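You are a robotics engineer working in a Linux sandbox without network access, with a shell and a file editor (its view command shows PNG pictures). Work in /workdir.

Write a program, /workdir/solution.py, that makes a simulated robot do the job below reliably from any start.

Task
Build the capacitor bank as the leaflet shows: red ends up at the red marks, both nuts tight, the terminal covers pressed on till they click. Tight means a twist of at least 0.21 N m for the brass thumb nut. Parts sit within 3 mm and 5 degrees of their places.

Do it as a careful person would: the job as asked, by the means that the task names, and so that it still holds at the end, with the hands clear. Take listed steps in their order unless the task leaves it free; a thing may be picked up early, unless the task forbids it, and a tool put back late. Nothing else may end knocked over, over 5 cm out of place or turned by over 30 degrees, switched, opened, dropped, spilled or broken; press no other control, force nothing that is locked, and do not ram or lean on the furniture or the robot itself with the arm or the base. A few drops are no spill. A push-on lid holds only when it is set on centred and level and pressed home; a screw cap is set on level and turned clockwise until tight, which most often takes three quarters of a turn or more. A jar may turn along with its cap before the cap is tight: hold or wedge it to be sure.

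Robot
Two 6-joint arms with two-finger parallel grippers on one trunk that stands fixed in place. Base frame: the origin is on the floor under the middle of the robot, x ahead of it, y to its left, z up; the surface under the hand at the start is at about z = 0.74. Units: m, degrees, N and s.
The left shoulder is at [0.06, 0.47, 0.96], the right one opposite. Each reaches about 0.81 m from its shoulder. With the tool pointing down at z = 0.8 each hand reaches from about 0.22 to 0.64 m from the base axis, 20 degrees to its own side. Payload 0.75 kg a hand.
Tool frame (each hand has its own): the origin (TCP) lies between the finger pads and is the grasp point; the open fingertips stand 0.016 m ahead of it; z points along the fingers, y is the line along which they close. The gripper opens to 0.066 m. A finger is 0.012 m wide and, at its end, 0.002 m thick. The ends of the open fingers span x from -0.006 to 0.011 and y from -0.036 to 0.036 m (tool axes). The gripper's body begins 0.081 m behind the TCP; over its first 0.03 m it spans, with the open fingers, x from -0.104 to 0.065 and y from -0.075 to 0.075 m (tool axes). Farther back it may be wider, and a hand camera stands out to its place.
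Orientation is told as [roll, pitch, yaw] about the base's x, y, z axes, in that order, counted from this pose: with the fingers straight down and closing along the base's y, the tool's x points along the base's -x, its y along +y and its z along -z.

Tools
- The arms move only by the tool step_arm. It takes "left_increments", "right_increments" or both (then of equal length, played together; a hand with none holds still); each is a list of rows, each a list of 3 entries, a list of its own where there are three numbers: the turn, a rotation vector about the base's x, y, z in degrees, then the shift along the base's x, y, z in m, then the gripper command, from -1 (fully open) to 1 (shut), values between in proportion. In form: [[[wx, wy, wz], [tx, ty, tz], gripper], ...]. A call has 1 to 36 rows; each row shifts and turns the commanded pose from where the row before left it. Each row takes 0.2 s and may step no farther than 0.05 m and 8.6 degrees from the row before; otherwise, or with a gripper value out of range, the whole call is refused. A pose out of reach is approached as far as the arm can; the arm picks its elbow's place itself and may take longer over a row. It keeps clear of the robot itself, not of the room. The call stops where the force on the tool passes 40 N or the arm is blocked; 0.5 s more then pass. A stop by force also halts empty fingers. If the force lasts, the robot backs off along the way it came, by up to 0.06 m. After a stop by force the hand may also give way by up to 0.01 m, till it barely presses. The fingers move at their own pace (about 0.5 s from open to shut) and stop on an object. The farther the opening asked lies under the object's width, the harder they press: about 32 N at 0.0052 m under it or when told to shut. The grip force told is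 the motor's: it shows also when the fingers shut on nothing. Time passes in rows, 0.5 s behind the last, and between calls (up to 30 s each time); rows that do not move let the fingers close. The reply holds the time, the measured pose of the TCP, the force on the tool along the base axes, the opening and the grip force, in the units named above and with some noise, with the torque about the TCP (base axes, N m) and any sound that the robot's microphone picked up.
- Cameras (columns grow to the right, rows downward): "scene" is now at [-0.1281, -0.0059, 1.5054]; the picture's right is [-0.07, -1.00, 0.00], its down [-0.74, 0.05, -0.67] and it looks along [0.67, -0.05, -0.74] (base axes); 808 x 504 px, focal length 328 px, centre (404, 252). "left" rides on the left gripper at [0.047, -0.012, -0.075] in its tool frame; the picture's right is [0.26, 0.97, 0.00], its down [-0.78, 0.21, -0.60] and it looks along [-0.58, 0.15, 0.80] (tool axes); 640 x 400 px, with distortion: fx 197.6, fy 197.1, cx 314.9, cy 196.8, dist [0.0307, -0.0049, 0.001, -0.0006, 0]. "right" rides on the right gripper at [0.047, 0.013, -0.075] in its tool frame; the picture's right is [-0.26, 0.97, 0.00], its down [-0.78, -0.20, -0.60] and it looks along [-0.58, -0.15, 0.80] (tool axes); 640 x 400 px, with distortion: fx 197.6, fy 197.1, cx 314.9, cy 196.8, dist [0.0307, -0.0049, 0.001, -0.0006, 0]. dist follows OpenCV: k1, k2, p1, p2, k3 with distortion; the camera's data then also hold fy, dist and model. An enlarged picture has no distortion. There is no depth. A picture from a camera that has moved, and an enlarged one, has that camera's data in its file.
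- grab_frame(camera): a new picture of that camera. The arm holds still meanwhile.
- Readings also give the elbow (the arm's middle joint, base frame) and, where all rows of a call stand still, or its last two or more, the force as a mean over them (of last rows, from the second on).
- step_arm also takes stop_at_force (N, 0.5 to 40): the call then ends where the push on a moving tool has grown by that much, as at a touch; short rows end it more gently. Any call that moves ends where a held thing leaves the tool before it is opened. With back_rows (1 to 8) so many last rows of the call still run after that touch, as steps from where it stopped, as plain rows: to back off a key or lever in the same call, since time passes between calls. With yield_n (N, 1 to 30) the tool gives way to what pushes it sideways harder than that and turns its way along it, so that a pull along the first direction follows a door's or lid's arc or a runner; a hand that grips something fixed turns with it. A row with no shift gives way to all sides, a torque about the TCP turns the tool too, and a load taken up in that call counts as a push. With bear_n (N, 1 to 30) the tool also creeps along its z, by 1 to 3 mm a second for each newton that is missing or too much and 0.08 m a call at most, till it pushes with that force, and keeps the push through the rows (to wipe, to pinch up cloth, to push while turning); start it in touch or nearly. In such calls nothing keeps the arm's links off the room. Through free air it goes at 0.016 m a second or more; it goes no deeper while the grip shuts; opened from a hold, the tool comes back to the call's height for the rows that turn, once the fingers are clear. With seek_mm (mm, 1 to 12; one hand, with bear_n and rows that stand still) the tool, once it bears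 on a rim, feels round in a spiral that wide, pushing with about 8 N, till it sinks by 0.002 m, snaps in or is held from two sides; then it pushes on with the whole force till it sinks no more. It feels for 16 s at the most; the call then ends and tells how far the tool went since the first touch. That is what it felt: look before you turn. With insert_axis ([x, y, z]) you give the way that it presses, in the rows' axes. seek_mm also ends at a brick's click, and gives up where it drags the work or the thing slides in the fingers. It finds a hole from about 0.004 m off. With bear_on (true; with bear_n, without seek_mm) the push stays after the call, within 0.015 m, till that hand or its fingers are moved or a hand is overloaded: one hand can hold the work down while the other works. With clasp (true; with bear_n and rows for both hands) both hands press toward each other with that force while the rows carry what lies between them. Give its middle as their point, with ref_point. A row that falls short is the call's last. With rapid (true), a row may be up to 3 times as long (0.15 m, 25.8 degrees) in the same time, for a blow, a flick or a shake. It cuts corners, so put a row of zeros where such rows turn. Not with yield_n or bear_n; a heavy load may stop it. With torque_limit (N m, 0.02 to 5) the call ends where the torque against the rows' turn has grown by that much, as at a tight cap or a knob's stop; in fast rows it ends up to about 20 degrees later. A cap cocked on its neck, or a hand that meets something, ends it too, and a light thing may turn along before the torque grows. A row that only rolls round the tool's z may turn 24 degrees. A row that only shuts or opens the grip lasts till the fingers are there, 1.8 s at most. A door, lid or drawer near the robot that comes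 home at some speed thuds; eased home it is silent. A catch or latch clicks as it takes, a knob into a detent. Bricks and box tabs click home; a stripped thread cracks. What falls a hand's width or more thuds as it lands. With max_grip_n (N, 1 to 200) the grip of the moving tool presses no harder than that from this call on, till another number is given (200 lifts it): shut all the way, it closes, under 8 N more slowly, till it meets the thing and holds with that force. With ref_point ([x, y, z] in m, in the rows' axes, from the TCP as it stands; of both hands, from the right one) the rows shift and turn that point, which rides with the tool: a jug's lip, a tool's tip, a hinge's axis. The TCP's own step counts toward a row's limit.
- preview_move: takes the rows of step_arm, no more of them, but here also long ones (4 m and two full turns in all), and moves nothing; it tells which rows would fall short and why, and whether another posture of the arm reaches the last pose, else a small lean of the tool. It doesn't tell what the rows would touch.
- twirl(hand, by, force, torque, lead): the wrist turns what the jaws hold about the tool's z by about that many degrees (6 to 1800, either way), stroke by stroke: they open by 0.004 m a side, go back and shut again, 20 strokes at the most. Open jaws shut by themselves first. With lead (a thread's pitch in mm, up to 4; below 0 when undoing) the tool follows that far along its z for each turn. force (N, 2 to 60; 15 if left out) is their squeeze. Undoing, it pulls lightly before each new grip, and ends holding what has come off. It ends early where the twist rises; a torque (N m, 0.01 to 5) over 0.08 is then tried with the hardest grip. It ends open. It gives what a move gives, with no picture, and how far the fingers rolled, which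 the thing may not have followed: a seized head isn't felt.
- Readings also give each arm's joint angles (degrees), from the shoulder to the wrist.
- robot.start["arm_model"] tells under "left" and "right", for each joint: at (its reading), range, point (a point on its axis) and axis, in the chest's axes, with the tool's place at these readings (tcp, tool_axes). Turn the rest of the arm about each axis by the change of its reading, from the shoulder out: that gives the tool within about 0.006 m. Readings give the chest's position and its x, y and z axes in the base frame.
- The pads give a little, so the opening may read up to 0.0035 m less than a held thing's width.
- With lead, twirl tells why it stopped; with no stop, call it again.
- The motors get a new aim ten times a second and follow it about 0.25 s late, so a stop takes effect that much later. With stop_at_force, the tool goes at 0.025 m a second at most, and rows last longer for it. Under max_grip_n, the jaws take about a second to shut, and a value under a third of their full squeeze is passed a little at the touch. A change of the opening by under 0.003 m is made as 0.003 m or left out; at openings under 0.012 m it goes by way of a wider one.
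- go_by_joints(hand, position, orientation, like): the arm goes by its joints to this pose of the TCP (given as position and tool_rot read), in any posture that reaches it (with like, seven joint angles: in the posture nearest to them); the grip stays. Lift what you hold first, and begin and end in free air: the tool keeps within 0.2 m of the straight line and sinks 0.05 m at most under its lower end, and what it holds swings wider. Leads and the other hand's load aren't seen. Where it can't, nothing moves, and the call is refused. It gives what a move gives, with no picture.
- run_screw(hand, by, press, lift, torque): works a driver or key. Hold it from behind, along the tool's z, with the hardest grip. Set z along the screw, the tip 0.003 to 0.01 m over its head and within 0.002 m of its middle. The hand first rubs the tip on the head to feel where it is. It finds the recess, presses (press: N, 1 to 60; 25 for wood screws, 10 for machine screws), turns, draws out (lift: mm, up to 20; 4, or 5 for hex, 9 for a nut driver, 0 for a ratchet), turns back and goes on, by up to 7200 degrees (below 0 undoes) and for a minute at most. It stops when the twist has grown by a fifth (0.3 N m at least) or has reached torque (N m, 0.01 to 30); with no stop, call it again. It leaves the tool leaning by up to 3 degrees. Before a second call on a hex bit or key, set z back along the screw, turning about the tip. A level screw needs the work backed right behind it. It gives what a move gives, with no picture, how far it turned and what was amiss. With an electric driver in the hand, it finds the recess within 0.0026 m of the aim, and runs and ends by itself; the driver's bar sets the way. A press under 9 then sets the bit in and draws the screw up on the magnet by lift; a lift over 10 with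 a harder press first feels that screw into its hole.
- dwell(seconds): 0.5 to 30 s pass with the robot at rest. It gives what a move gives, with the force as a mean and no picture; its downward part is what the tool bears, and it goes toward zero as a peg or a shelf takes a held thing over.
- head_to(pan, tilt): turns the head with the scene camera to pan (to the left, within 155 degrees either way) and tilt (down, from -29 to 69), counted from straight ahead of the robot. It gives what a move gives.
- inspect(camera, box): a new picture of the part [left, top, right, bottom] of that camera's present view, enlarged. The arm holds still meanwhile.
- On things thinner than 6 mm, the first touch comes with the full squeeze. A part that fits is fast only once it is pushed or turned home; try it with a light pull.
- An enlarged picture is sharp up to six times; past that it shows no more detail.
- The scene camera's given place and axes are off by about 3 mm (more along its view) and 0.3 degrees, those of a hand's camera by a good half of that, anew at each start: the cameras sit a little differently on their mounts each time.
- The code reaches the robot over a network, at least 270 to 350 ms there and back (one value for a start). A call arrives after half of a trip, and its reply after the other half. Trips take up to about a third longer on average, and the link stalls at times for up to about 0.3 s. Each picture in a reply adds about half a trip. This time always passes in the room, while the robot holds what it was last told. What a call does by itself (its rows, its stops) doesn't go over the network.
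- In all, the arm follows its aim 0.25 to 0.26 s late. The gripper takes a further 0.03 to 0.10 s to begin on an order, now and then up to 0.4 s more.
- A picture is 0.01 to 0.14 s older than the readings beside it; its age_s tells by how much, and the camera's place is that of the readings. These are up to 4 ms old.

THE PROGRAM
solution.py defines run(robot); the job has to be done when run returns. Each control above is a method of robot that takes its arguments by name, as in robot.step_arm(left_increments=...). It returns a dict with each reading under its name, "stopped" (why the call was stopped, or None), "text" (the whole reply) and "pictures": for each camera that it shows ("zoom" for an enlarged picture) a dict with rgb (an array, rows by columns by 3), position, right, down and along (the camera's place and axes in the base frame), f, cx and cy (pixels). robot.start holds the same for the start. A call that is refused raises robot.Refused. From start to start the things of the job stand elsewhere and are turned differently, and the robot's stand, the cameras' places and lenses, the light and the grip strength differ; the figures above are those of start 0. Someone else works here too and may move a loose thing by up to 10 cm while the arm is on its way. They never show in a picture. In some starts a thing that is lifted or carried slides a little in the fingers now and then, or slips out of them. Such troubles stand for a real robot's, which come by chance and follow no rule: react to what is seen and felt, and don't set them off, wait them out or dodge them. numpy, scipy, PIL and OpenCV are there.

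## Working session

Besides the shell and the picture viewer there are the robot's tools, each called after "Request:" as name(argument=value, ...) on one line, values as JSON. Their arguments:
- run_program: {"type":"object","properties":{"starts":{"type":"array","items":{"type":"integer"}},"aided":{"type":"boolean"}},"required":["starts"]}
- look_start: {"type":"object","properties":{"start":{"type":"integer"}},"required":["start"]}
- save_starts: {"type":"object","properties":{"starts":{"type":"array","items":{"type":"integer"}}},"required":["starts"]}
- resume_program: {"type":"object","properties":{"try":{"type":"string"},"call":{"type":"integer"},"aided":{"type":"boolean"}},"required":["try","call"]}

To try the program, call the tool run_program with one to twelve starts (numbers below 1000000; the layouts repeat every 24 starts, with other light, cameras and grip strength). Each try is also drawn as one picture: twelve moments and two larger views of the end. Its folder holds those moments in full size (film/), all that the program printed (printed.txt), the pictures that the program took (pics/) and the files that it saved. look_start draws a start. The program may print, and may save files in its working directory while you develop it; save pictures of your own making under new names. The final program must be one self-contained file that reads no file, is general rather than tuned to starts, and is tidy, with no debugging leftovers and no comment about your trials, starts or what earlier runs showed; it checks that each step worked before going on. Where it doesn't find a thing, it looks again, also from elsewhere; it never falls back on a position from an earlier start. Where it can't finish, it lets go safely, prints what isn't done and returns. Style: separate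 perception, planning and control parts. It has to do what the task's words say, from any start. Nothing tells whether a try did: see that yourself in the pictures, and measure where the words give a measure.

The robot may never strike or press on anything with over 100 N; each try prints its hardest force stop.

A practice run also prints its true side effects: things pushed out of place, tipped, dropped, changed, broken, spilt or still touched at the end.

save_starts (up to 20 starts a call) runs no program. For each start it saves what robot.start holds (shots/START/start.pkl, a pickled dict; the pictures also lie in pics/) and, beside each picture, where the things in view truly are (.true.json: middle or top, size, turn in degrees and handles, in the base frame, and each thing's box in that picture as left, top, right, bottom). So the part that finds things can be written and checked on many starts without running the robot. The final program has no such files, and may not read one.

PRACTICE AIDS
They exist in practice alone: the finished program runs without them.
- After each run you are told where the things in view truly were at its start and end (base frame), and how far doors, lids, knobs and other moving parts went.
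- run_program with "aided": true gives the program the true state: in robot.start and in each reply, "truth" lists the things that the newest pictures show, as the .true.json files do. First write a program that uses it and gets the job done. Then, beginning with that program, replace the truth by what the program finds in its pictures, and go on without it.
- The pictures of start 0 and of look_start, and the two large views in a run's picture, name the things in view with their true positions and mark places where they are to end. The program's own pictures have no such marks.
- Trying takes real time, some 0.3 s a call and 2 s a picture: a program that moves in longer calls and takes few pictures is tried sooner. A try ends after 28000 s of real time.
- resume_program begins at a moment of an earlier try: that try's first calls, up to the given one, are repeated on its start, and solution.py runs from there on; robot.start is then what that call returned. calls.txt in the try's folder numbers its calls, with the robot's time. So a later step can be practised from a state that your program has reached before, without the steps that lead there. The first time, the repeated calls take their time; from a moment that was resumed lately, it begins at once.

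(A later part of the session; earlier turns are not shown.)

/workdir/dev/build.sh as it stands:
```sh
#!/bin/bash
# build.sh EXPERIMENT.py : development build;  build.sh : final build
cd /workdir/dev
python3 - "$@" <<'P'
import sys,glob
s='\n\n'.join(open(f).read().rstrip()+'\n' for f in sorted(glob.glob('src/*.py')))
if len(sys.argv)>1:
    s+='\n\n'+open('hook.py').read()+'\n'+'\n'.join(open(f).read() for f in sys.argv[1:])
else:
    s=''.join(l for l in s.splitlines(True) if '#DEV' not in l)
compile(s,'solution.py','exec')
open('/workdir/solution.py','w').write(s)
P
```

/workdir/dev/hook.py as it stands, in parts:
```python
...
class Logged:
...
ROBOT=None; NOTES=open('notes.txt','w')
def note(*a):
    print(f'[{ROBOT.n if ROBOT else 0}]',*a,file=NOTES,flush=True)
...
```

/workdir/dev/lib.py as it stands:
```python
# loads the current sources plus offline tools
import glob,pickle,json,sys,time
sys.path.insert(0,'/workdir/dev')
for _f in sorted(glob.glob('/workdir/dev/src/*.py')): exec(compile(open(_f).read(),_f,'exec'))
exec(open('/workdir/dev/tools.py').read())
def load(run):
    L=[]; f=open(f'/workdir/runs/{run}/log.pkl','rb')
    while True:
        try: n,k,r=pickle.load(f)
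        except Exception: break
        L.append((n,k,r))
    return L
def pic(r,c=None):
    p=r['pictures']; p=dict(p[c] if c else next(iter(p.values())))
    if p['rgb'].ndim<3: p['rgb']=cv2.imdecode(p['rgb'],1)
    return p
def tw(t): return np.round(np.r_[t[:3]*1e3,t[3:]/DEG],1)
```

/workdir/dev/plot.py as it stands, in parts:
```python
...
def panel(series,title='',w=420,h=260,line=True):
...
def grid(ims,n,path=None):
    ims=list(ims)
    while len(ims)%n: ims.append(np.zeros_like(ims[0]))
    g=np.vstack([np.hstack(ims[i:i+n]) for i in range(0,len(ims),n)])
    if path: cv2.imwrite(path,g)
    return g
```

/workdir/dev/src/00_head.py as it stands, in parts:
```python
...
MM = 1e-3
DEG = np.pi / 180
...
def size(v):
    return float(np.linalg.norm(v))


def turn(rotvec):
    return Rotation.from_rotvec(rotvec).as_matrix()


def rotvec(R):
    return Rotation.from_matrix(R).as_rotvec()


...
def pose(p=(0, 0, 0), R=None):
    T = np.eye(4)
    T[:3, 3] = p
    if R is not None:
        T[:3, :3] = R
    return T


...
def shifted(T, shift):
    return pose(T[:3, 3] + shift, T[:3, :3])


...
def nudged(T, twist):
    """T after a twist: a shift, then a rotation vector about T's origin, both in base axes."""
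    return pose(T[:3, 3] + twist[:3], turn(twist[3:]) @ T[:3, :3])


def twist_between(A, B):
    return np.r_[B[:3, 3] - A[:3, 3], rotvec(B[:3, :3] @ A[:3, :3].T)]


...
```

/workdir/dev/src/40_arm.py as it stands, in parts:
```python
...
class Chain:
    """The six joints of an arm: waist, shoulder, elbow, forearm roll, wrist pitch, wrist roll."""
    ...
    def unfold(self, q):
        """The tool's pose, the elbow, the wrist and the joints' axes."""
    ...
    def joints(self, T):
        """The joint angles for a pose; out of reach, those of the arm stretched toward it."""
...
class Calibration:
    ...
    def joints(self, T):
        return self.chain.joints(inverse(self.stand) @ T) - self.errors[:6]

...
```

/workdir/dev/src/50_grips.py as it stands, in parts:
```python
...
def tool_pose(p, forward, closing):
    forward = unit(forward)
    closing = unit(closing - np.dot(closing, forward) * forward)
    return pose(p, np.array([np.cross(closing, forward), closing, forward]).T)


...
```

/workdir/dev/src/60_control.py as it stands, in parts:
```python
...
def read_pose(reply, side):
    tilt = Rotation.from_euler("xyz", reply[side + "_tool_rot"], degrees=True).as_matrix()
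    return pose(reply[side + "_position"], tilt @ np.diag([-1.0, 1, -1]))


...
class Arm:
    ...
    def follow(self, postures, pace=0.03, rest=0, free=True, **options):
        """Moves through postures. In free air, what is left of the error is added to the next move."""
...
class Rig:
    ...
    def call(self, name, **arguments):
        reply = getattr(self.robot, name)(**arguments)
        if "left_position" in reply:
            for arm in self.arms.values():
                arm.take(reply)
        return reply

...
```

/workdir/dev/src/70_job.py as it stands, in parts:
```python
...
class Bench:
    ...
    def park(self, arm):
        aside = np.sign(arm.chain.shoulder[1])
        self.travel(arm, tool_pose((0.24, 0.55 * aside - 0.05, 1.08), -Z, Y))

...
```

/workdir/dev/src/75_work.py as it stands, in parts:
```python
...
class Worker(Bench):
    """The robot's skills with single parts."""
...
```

View /tmp/a.png

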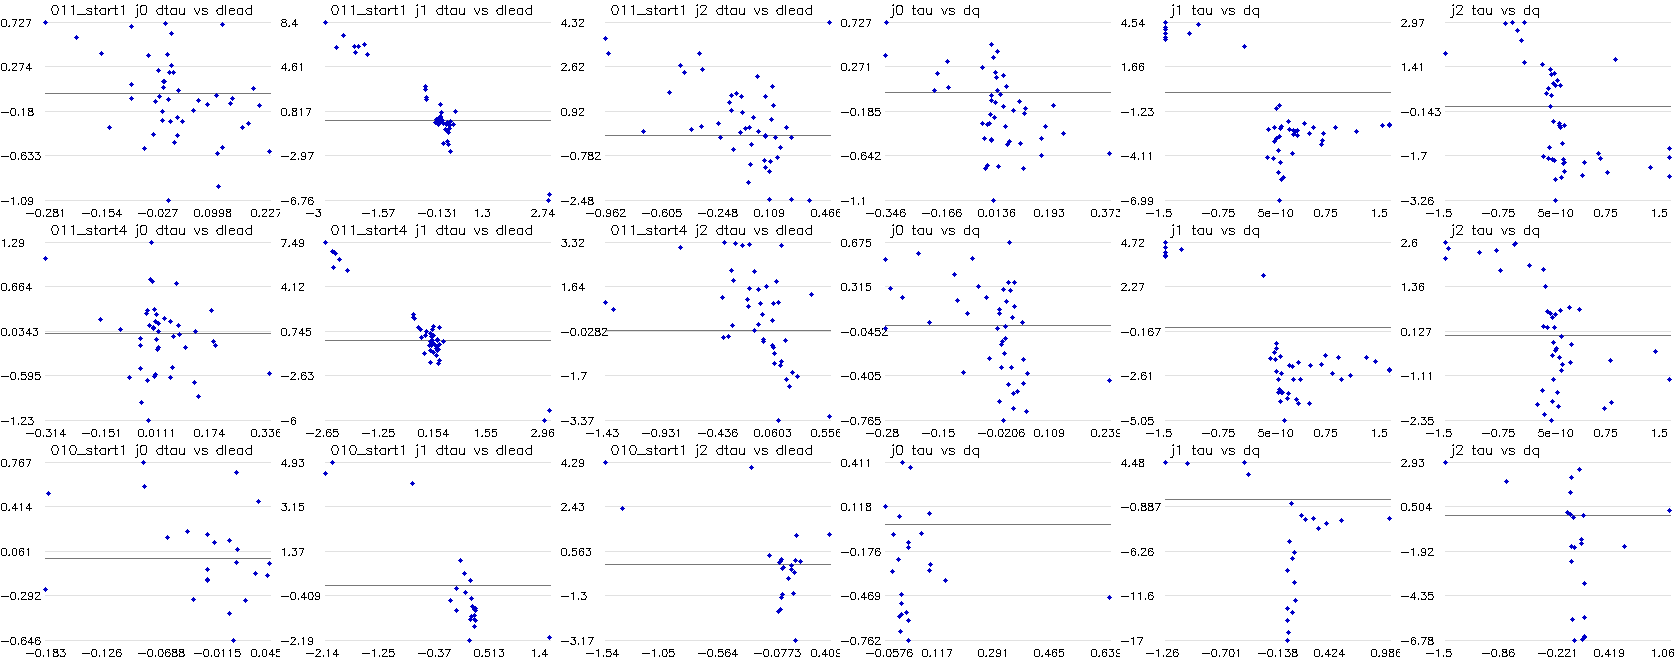

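```bash
cd /workdir/dev; cat > exp8.py <<'E'
def run(robot):
    global ROBOT; ROBOT=robot=Logged(robot)
    try: job(robot)
    except Exception: note(traceback.format_exc())
def job(robot):
    B=Worker(robot); rig=B.rig; arm=rig.right; out={}
    B.park(rig.left)
    T=tool_pose((0.46,-0.15,0.93),turn(X*10*DEG)@-Z,-X)
    arm.follow([arm.calibration.joints(shifted(T,Z*0.03)),arm.calibration.joints(T)],rest=2)
    def rec(name,dq,r):
        T,e,w,ax=arm.chain.unfold(arm.q); tau=[ax[j]@np.cross(w-p,arm.force) for j,p in enumerate((arm.chain.shoulder,arm.chain.shoulder,e))]
        out.setdefault(name,[]).append(np.r_[r['t'],arm.command/DEG,arm.q/DEG,tau,ax[3:]@arm.torque]); pickle.dump(out,open('fine.pkl','wb'))
    def step(name,dq,n):
        P=[arm.chain.pose(arm.command+dq*k/n) for k in range(n+1)]; arm.command=arm.command+dq
        rows=[[(t[3:]/DEG).tolist(),t[:3].tolist(),-1] for t in (twist_between(a,b) for a,b in zip(P,P[1:]))]
        rec(name,dq,rig.call('step_arm',right_increments=rows))
    E=np.eye(6)*DEG
    for name,j,s,n,cnt in [('pitch1',4,.1,1,12),('pitch8',4,.1,8,12),('waist1',0,.05,1,10),('waist8',0,.05,8,10),('elbow1',2,.12,1,12),('elbow8',2,.12,8,12),('fore8',3,.1,8,10),('sh8',1,.1,8,8)]:
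        for sign in ((1,-1,1) if j!=1 else (1,1)):
            for _ in range(cnt): step(name,E[j]*s*sign,n)
    for _ in range(12):
        r=rig.call('step_arm',right_increments=[[[0,0,0],[0,0.002,0],-1],[[0,0,0],[0,-0.002,0],-1]]); rec('back',0,r)
E
./build.sh exp8.py && python3 mock.py 1; tail -3 /tmp/mock/notes.txt
```

```text
[1] travel left 1 [-1.3 -0.2  1.9  0.1 -0.6  0. ] q [  9.43 -33.96 116.36   0.    97.     9.43]
```

Request:
run_program(starts=[4])

```text
start 4: the program ran to its end; ended at 486 s after 264 calls; force stops 0; side effects: none; picture: runs/012_start4/film.png
truly, at the start (base frame, m): capacitor cell middle [0.582, 0.287, 0.763], turned -148.0 degrees; capacitor cell middle [0.41, 0.279, 0.792], turned 73.0 degrees; capacitor cell middle [0.609, 0.186, 0.763], turned 116.0 degrees; capacitor cell middle [0.333, 0.203, 0.792], turned 101.0 degrees; capacitor cell middle [0.284, 0.084, 0.763], turned -78.0 degrees; capacitor cell middle [0.486, 0.278, 0.792], turned 129.0 degrees; link bar middle [0.319, -0.023, 0.756], turned -5.0 degrees; link bar middle [0.313, -0.075, 0.756], turned -8.0 degrees; link bar middle [0.307, -0.126, 0.756], turned -6.0 degrees; link bar middle [0.301, -0.178, 0.756], turned -4.0 degrees; link bar middle [0.295, -0.23, 0.756], turned -7.0 degrees; cell spacer middle [0.509, -0.086, 0.759], turned -91.0 degrees; clamp bar middle [0.586, -0.088, 0.761], turned -91.0 degrees; red terminal middle [0.4, -0.33, 0.756], turned -34.0 degrees; white terminal middle [0.534, -0.335, 0.756], turned 95.0 degrees; red terminal cover middle [0.356, -0.385, 0.751], turned -162.0 degrees
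truly, at the end (base frame, m): capacitor cell middle [0.582, 0.287, 0.763], turned -148.0 degrees; capacitor cell middle [0.41, 0.279, 0.792], turned 73.0 degrees; capacitor cell middle [0.609, 0.186, 0.763], turned 116.0 degrees; capacitor cell middle [0.333, 0.203, 0.792], turned 101.0 degrees; capacitor cell middle [0.284, 0.084, 0.763], turned -78.0 degrees; capacitor cell middle [0.486, 0.278, 0.792], turned 129.0 degrees; link bar middle [0.319, -0.023, 0.756], turned -5.0 degrees; link bar middle [0.313, -0.075, 0.756], turned -8.0 degrees; link bar middle [0.307, -0.126, 0.756], turned -6.0 degrees; link bar middle [0.301, -0.178, 0.756], turned -4.0 degrees; link bar middle [0.295, -0.23, 0.756], turned -7.0 degrees; cell spacer middle [0.509, -0.086, 0.759], turned -91.0 degrees; clamp bar middle [0.586, -0.088, 0.761], turned -91.0 degrees; red terminal middle [0.4, -0.33, 0.756], turned -34.0 degrees; white terminal middle [0.534, -0.335, 0.756], turned 95.0 degrees; red terminal cover middle [0.356, -0.385, 0.751], turned -162.0 degrees
```

```bash
cd /workdir/dev; cat > an13.py <<'E'
exec(open('/workdir/dev/lib.py').read())
o=pickle.load(open('/workdir/runs/012_start4/fine.pkl','rb')); P=[];Q=[]
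J={'pitch':4,'waist':0,'elbow':2,'fore':3,'sh':1}
for name,a in o.items():
    a=np.array(a); n=np.arange(len(a)); j=J.get(name[:-1],0)
    P.append(panel([(n,a[:,7+k]-a[0,7+k]) for k in range(6)]+[(n,a[:,1+j]-a[0,1+j])],name+' (b waist,r sh,g elb,m fore,y pitch)',w=400,h=250))
    if name in('elbow8','sh8','waist8'): Q.append(panel([(n,a[:,13+k]) for k in range(3)],name+' tau',w=400,h=250))
grid(P+Q,4,'/tmp/a.png')
E
python3 an13.py
```

```text
(no output)
```

View /tmp/a.png

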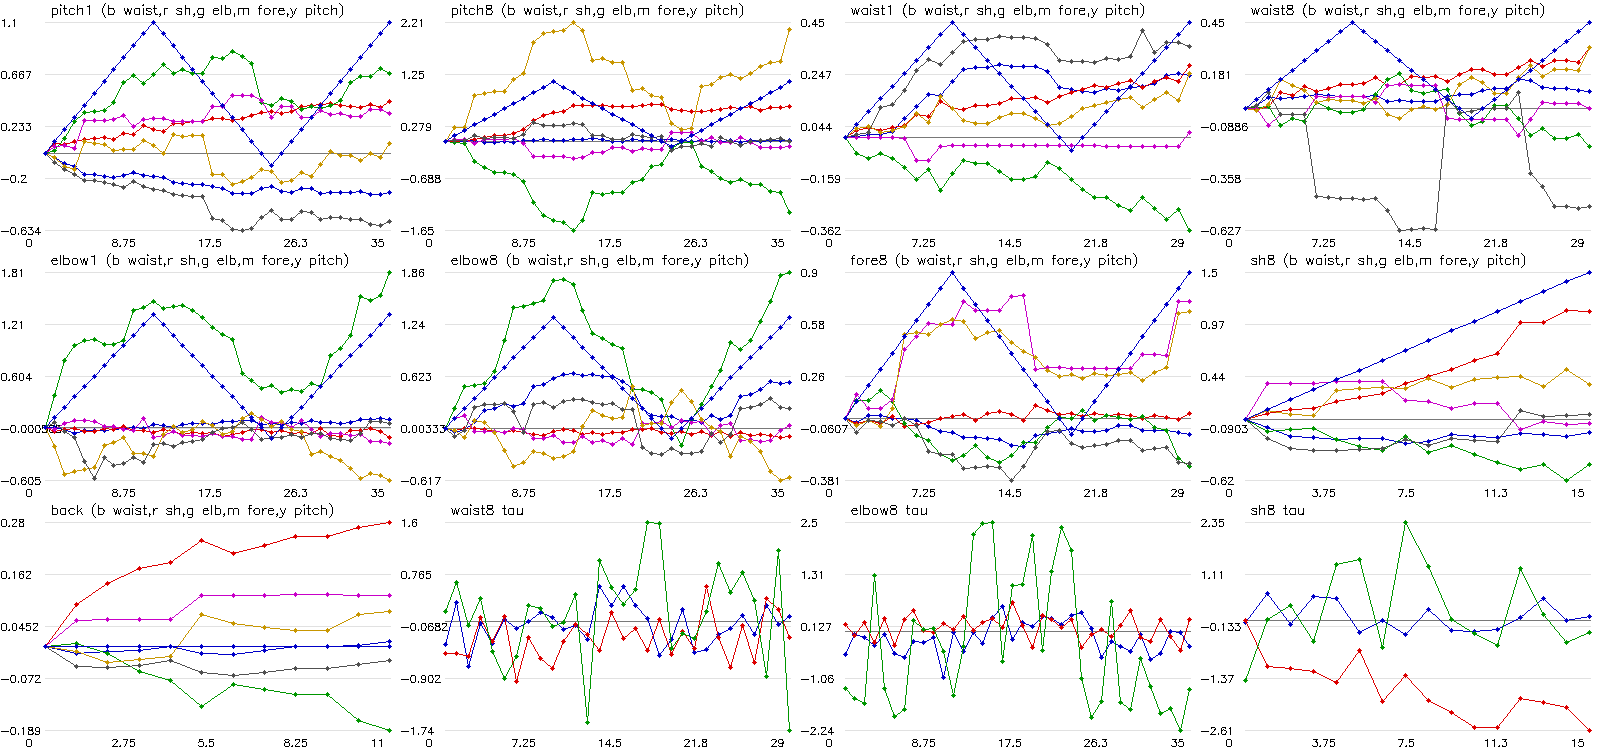

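```bash
cd /workdir/dev; cat > an14.py <<'E'
exec(open('/workdir/dev/lib.py').read())
o=pickle.load(open('/workdir/runs/012_start4/fine.pkl','rb')); P=[];Q=[]; ch=Chain((0.06,-0.47,0.96))
for name in ('pitch1','pitch8','elbow1','elbow8','waist8','fore8'):
    a=np.array(o[name]); n=np.arange(len(a))
    C=np.array([twist_between(ch.pose(a[0,1:7]*DEG),ch.pose(x[1:7]*DEG)) for x in a]); M=np.array([twist_between(ch.pose(a[0,7:13]*DEG),ch.pose(x[7:13]*DEG)) for x in a])
    P.append(panel([(n,M[:,k]*1e3) for k in range(3)]+[(n,C[:,k]*1e3) for k in range(3)],name+' mm  meas b,r,g cmd m,y,k',w=400,h=250))
    P.append(panel([(n,M[:,3+k]/DEG) for k in range(3)]+[(n,C[:,3+k]/DEG) for k in range(3)],name+' deg',w=400,h=250))
    print(name,'step',(C[1]*np.repeat([1e3,1/DEG],3)).round(3))
grid(P,4,'/tmp/a.png')
E
python3 an14.py; ls ../runs/012_start4; python3 - <<'E'
exec(open('/workdir/dev/lib.py').read())
L=load('012_start4'); print(L[5][1]); print(L[5][2]['text']); print({k:v for k,v in L[5][2].items() if k.startswith('right')})
E
```

```text
pitch1 step [-0.29 -0.19 -0.01 -0.05  0.08  0.02]
pitch8 step [-0.29 -0.19 -0.01 -0.05  0.08  0.02]
elbow1 step [-0.45 -0.33 -0.61 -0.07  0.1  -0.  ]
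elbow8 step [-0.47 -0.34 -0.6  -0.07  0.1   0.  ]
waist8 step [-0.28  0.34  0.    0.   -0.    0.05]
fore8 step [-0.19  0.28  0.05  0.08  0.06 -0.03]
calls.txt
film
film.png
fine.pkl
log.pkl
notes.txt
pics
printed.txt
solution.py
{'right_increments': [[[-0.05414965447235981, 0.08262324886025287, 0.015531054964153707], [-0.0002924992610193744, -0.00018950210271073686, -1.1683335499501624e-05], -1]]}
t: 12.4
left_position: [0.2399, 0.5011, 1.0874]
left_tool_rot: [-1.1, -0.1, 0.2]
left_force: [6.3, 0.1, 1.6]
left_ft_torque: [0.1, -0.22, 0.05]
left_grip_width: 0.0661
left_finger_force: 0.1
left_joint angles: [-11.0, -33.1, 0.0, 114.8, 1.1, 98.4, -10.7]
left_elbow: [-0.0521, 0.4481, 1.244]
right_position: [0.4575, -0.1506, 0.9244]
right_tool_rot: [2.3, -9.3, 89.8]
right_force: [0.3, 0.9, 4.4]
right_ft_torque: [-0.29, 0.22, 0.08]
right_grip_width: 0.0661
right_finger_force: 0.0
right_joint angles: [35.3, 30.6, 0.0, 72.1, 9.2, 73.9, -57.0]
right_elbow: [0.227, -0.3522, 1.188]
right joints allow a turn about the tool's z of: [230.0, -110.0]
chest position: [0.0001, -0.0001, 0.9601]
chest axes: [[1.0, 0.0, 0.0], [0.0, 1.0, 0.0], [0.0, 0.0, 1.0]]
head pan, tilt: [1.8, 50.7]
{'right_position': [0.4575, -0.1506, 0.9244], 'right_tool_rot': [2.3, -9.3, 89.8], 'right_force': [0.3, 0.9, 4.4], 'right_ft_torque': [-0.29, 0.22, 0.08], 'right_grip_width': 0.0661, 'right_finger_force': 0.0, 'right_joint angles': [35.3, 30.6, 0.0, 72.1, 9.2, 73.9, -57.0], 'right_elbow': [0.227, -0.3522, 1.188], "right joints allow a turn about the tool's z of": [230.0, -110.0]}
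```

View /tmp/a.png

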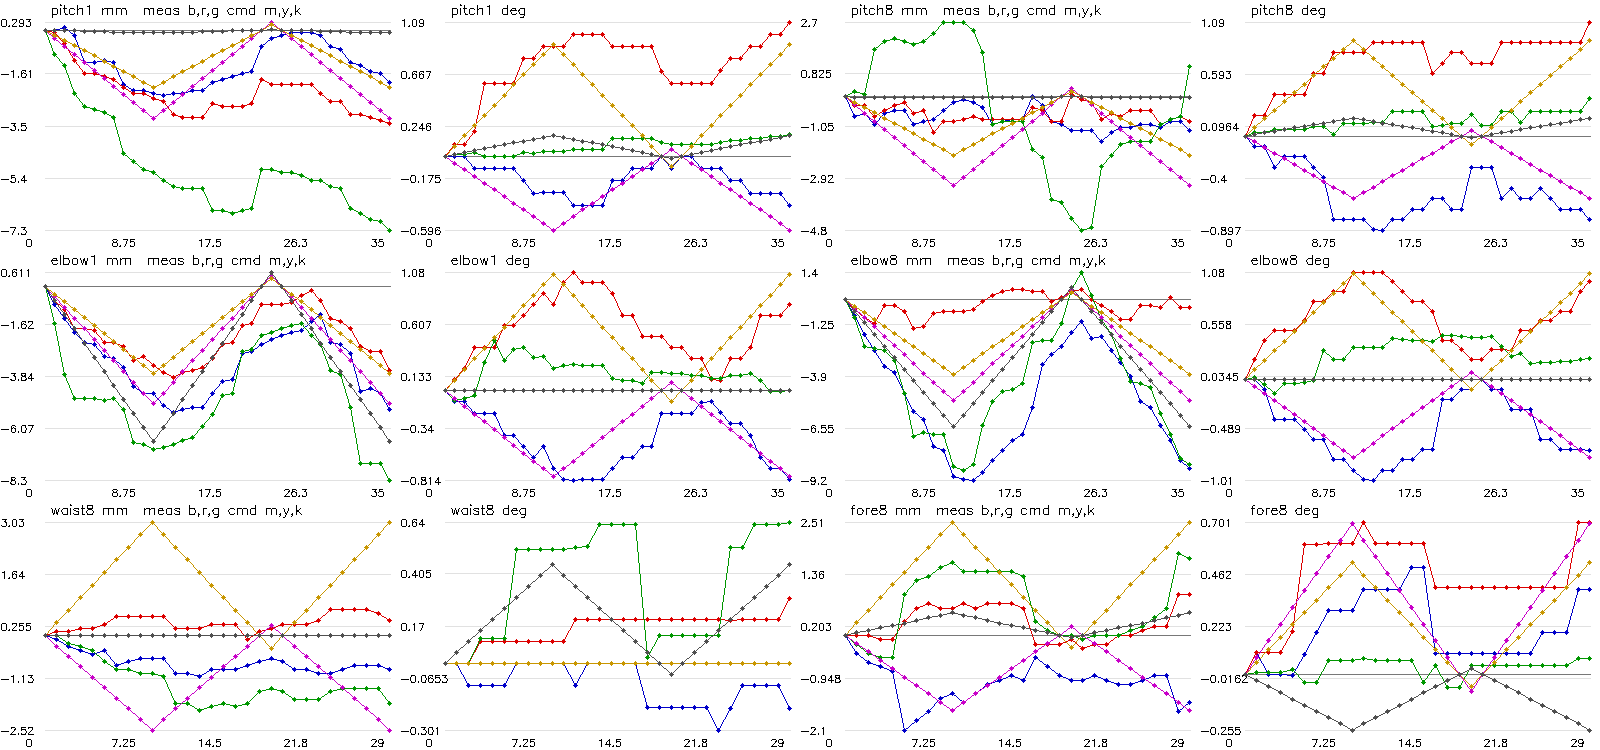

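```bash
cd /workdir/dev; python3 - <<'E'
s=open('exp8.py').read()
i=s.index('    def step(name'); 
s=s[:i]+'''    E=np.eye(6)*DEG; cur=[arm.chain.pose(arm.command)]
    def step(name,dq,d):
        arm.command=arm.command+dq; rows=[]
        for q in (arm.command+d,arm.command):
            t=twist_between(cur[0],arm.chain.pose(q)); t=np.r_[t[:3].round(4),(t[3:]/DEG).round(2)*DEG]; cur[0]=nudged(cur[0],t)
            rows.append([(t[3:]/DEG).tolist(),t[:3].tolist(),-1])
        rec(name,dq,rig.call('step_arm',right_increments=rows))
    for tag,d in (('S',-0.5*E[1]),('R',1.5*E[5])):
      for name,j,s,cnt in [('pitch',4,.1,10),('waist',0,.05,10),('elbow',2,.12,10),('fore',3,.1,10),('sh',1,.1,8)]:
        for sign in ((1,-1,1) if j!=1 else (1,1)):
            for _ in range(cnt): step(name+tag,E[j]*s*sign,d)
'''
open('exp8.py','w').write(s)
s=open('an13.py').read().replace('012_','013_').replace("in('elbow8','sh8','waist8')","in('elbowS','shS')")
open('an13.py','w').write(s)
E
./build.sh exp8.py && python3 mock.py 1; tail -3 /tmp/mock/notes.txt
```

```text
[1] travel left 1 [-1.3 -0.2  1.9  0.1 -0.6  0. ] q [  9.43 -33.96 116.36   0.    97.     9.43]
```

Request:
run_program(starts=[4])

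```text
start 4: the program ran to its end; ended at 343 s after 274 calls; force stops 0; side effects: none; picture: runs/013_start4/film.png
truly, at the start (base frame, m): capacitor cell middle [0.582, 0.287, 0.763], turned -148.0 degrees; capacitor cell middle [0.41, 0.279, 0.792], turned 73.0 degrees; capacitor cell middle [0.609, 0.186, 0.763], turned 116.0 degrees; capacitor cell middle [0.333, 0.203, 0.792], turned 101.0 degrees; capacitor cell middle [0.284, 0.084, 0.763], turned -78.0 degrees; capacitor cell middle [0.486, 0.278, 0.792], turned 129.0 degrees; link bar middle [0.319, -0.023, 0.756], turned -5.0 degrees; link bar middle [0.313, -0.075, 0.756], turned -8.0 degrees; link bar middle [0.307, -0.126, 0.756], turned -6.0 degrees; link bar middle [0.301, -0.178, 0.756], turned -4.0 degrees; link bar middle [0.295, -0.23, 0.756], turned -7.0 degrees; cell spacer middle [0.509, -0.086, 0.759], turned -91.0 degrees; clamp bar middle [0.586, -0.088, 0.761], turned -91.0 degrees; red terminal middle [0.4, -0.33, 0.756], turned -34.0 degrees; white terminal middle [0.534, -0.335, 0.756], turned 95.0 degrees; red terminal cover middle [0.356, -0.385, 0.751], turned -162.0 degrees
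truly, at the end (base frame, m): capacitor cell middle [0.582, 0.287, 0.763], turned -148.0 degrees; capacitor cell middle [0.41, 0.279, 0.792], turned 73.0 degrees; capacitor cell middle [0.609, 0.186, 0.763], turned 116.0 degrees; capacitor cell middle [0.333, 0.203, 0.792], turned 101.0 degrees; capacitor cell middle [0.284, 0.084, 0.763], turned -78.0 degrees; capacitor cell middle [0.486, 0.278, 0.792], turned 129.0 degrees; link bar middle [0.319, -0.023, 0.756], turned -5.0 degrees; link bar middle [0.313, -0.075, 0.756], turned -8.0 degrees; link bar middle [0.307, -0.126, 0.756], turned -6.0 degrees; link bar middle [0.301, -0.178, 0.756], turned -4.0 degrees; link bar middle [0.295, -0.23, 0.756], turned -7.0 degrees; cell spacer middle [0.509, -0.086, 0.759], turned -91.0 degrees; clamp bar middle [0.586, -0.088, 0.761], turned -91.0 degrees; red terminal middle [0.4, -0.33, 0.756], turned -34.0 degrees; white terminal middle [0.534, -0.335, 0.756], turned 95.0 degrees; red terminal cover middle [0.356, -0.385, 0.751], turned -162.0 degrees
```

```bash
cd /workdir/dev; python3 an13.py
```

```text
(no output)
```

View /tmp/a.png

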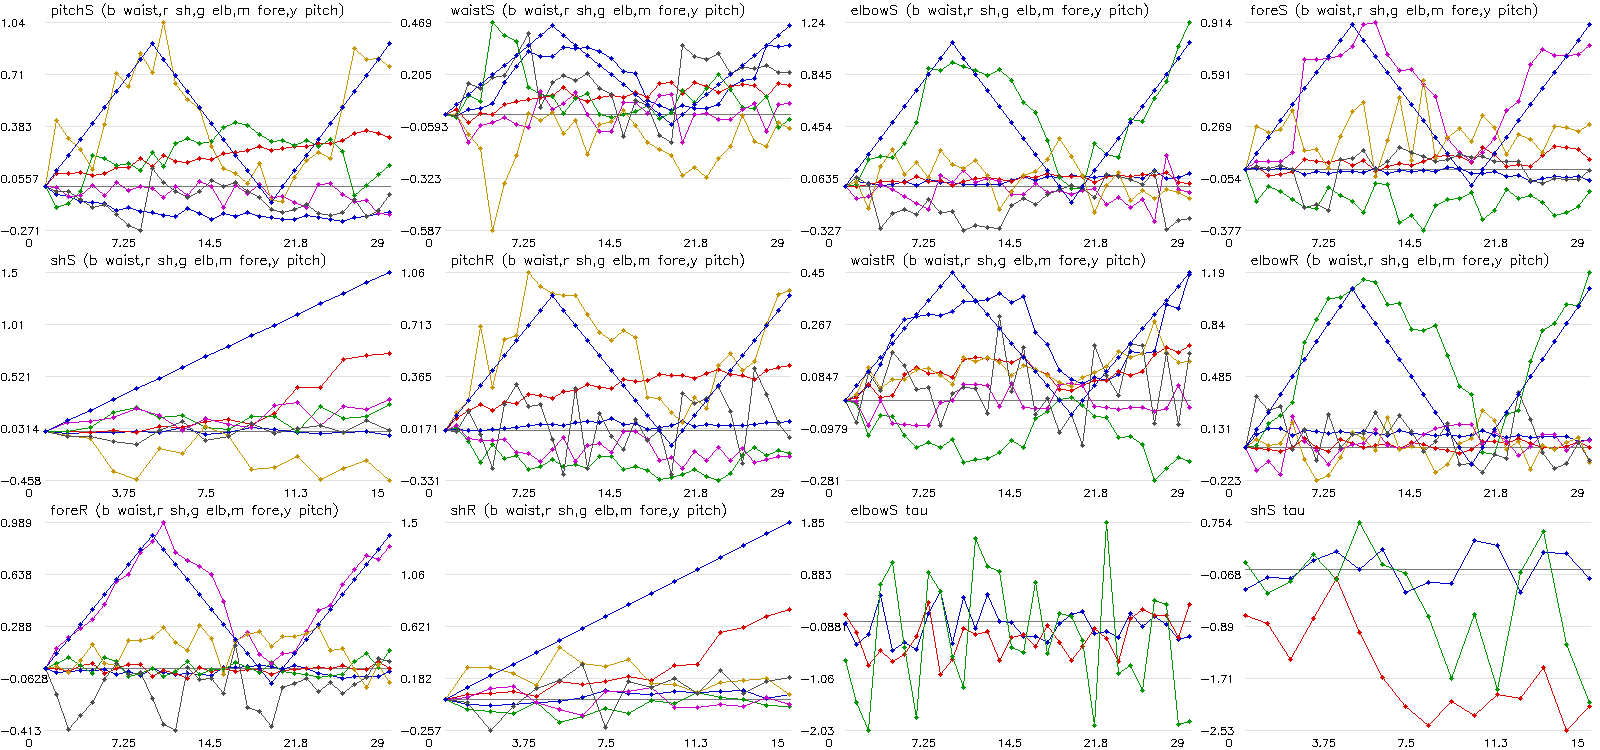

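```bash
cd /workdir/dev; cat > an15.py <<'E'
exec(open('/workdir/dev/lib.py').read())
from scipy.optimize import least_squares
def data(run,side):
    L=load(run); ch=Chain((0.06,-0.47 if side=='right' else 0.47,0.96)); C=read_pose(L[0][2],side); C0=C; out=[]; last=ch.joints(C)
    for i,(n,k,r) in enumerate(L):
        if n=='step_arm' and side+'_increments' in k:
            if r['stopped']: break
            for w_,t,g in k[side+'_increments']: C=nudged(C,np.r_[np.round(t,4),np.round(w_,2)*DEG])
            q=ch.joints(read_pose(r,side)); T,e,w,ax=ch.unfold(q); F=np.array(r[side+'_force'])
            tau=[ax[j]@np.cross(w-p,F) for j,p in enumerate((ch.shoulder,ch.shoulder,e))]
            out.append((C,q,np.r_[tau,0,0,0],size((w-ch.shoulder)[:2]),size((w-e)[:2]),(q-last)/DEG)); last=q
    return ch,out,C0
P=[]
for run,side in [('011_start1','right'),('011_start4','right'),('010_start1','right'),('010_start4','right'),('010_start1','left')]:
    ch,o,C0=data(run,side); Q=np.array([e[1] for e in o]); tau=np.array([e[2] for e in o]); r=np.array([e[3] for e in o]); re=np.array([e[4] for e in o])
    def leads(x): return (np.array([ch.joints(pose(e[0][:3,3]+x[:3]*MM,e[0][:3,:3]@turn(x[3:6]*DEG))) for e in o])-Q)/DEG
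    def f(x):
        m=np.zeros_like(Q); m[:,:3]=tau[:,:3]*x[6:9]; m[:,1]+=x[9]*r; m[:,2]+=x[10]*re; m[:,4]+=x[11]
        return leads(x)-m
    s=least_squares(lambda x:np.r_[f(x).ravel(),x[:6]*0.01],np.zeros(12),loss='soft_l1',f_scale=0.2); x=s.x
    print(run,side,len(o),'start',x[:6],'deg/Nm',x[6:9],'sag',x[9:],'rms',f(x).std(0),'start rot',(rotvec(C0[:3,:3]@turn(x[3:6]*DEG)@np.diag([-1,1,-1]))/DEG))
    l=leads(x); dq=np.array([e[5] for e in o])
    if side=='right': P+= [panel([(r[m],l[m,1]) for m in (dq[:,1]>.3,dq[:,1]<-.3)],'shoulder lead vs r',line=False,w=400,h=220),panel([(re[m],l[m,2]) for m in (dq[:,2]>.3,dq[:,2]<-.3)],'elbow lead',line=False,w=400,h=220)]
grid(P,4,'/tmp/a.png')
E
python3 an15.py
```

```text
011_start1 right 62 start [ 0.63  0.51  8.85 -0.8  -0.89 -0.07] deg/Nm [-0.23 -0.33 -0.14] sag [-2.72 -1.4   0.  ] rms [0.1  0.23 0.21 0.22 0.29 0.28] start rot [ 0.4  -0.49  0.27]
011_start4 right 61 start [-0.18 -0.06  7.87 -0.89 -0.7  -0.08] deg/Nm [-0.23 -0.34 -0.17] sag [-2.48 -1.54  0.05] rms [0.11 0.2  0.21 0.2  0.33 0.21] start rot [ 0.49 -0.3   0.08]
010_start1 right 26 start [ 1.39  0.1  10.73 -0.8  -0.68 -0.13] deg/Nm [-0.09 -0.14 -0.1 ] sag [-1.71 -3.47  0.28] rms [0.11 0.32 0.2  0.17 0.77 0.21] start rot [ 0.4  -0.28  0.33]
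010_start4 right 26 start [ 0.67 -0.04  9.31 -0.89 -0.68 -0.31] deg/Nm [-0.03 -0.14 -0.08] sag [-1.44 -3.16  0.05] rms [0.08 0.34 0.24 0.12 0.82 0.25] start rot [ 0.49 -0.28  0.31]
010_start1 left 9 start [-0.26  0.68  9.94  1.14 -0.66  0.02] deg/Nm [-0.28 -0.4  -0.25] sag [-1.9  -0.56 -0.19] rms [0.12 0.09 0.17 0.1  0.2  0.23] start rot [-0.44 -0.26 -0.03]
```

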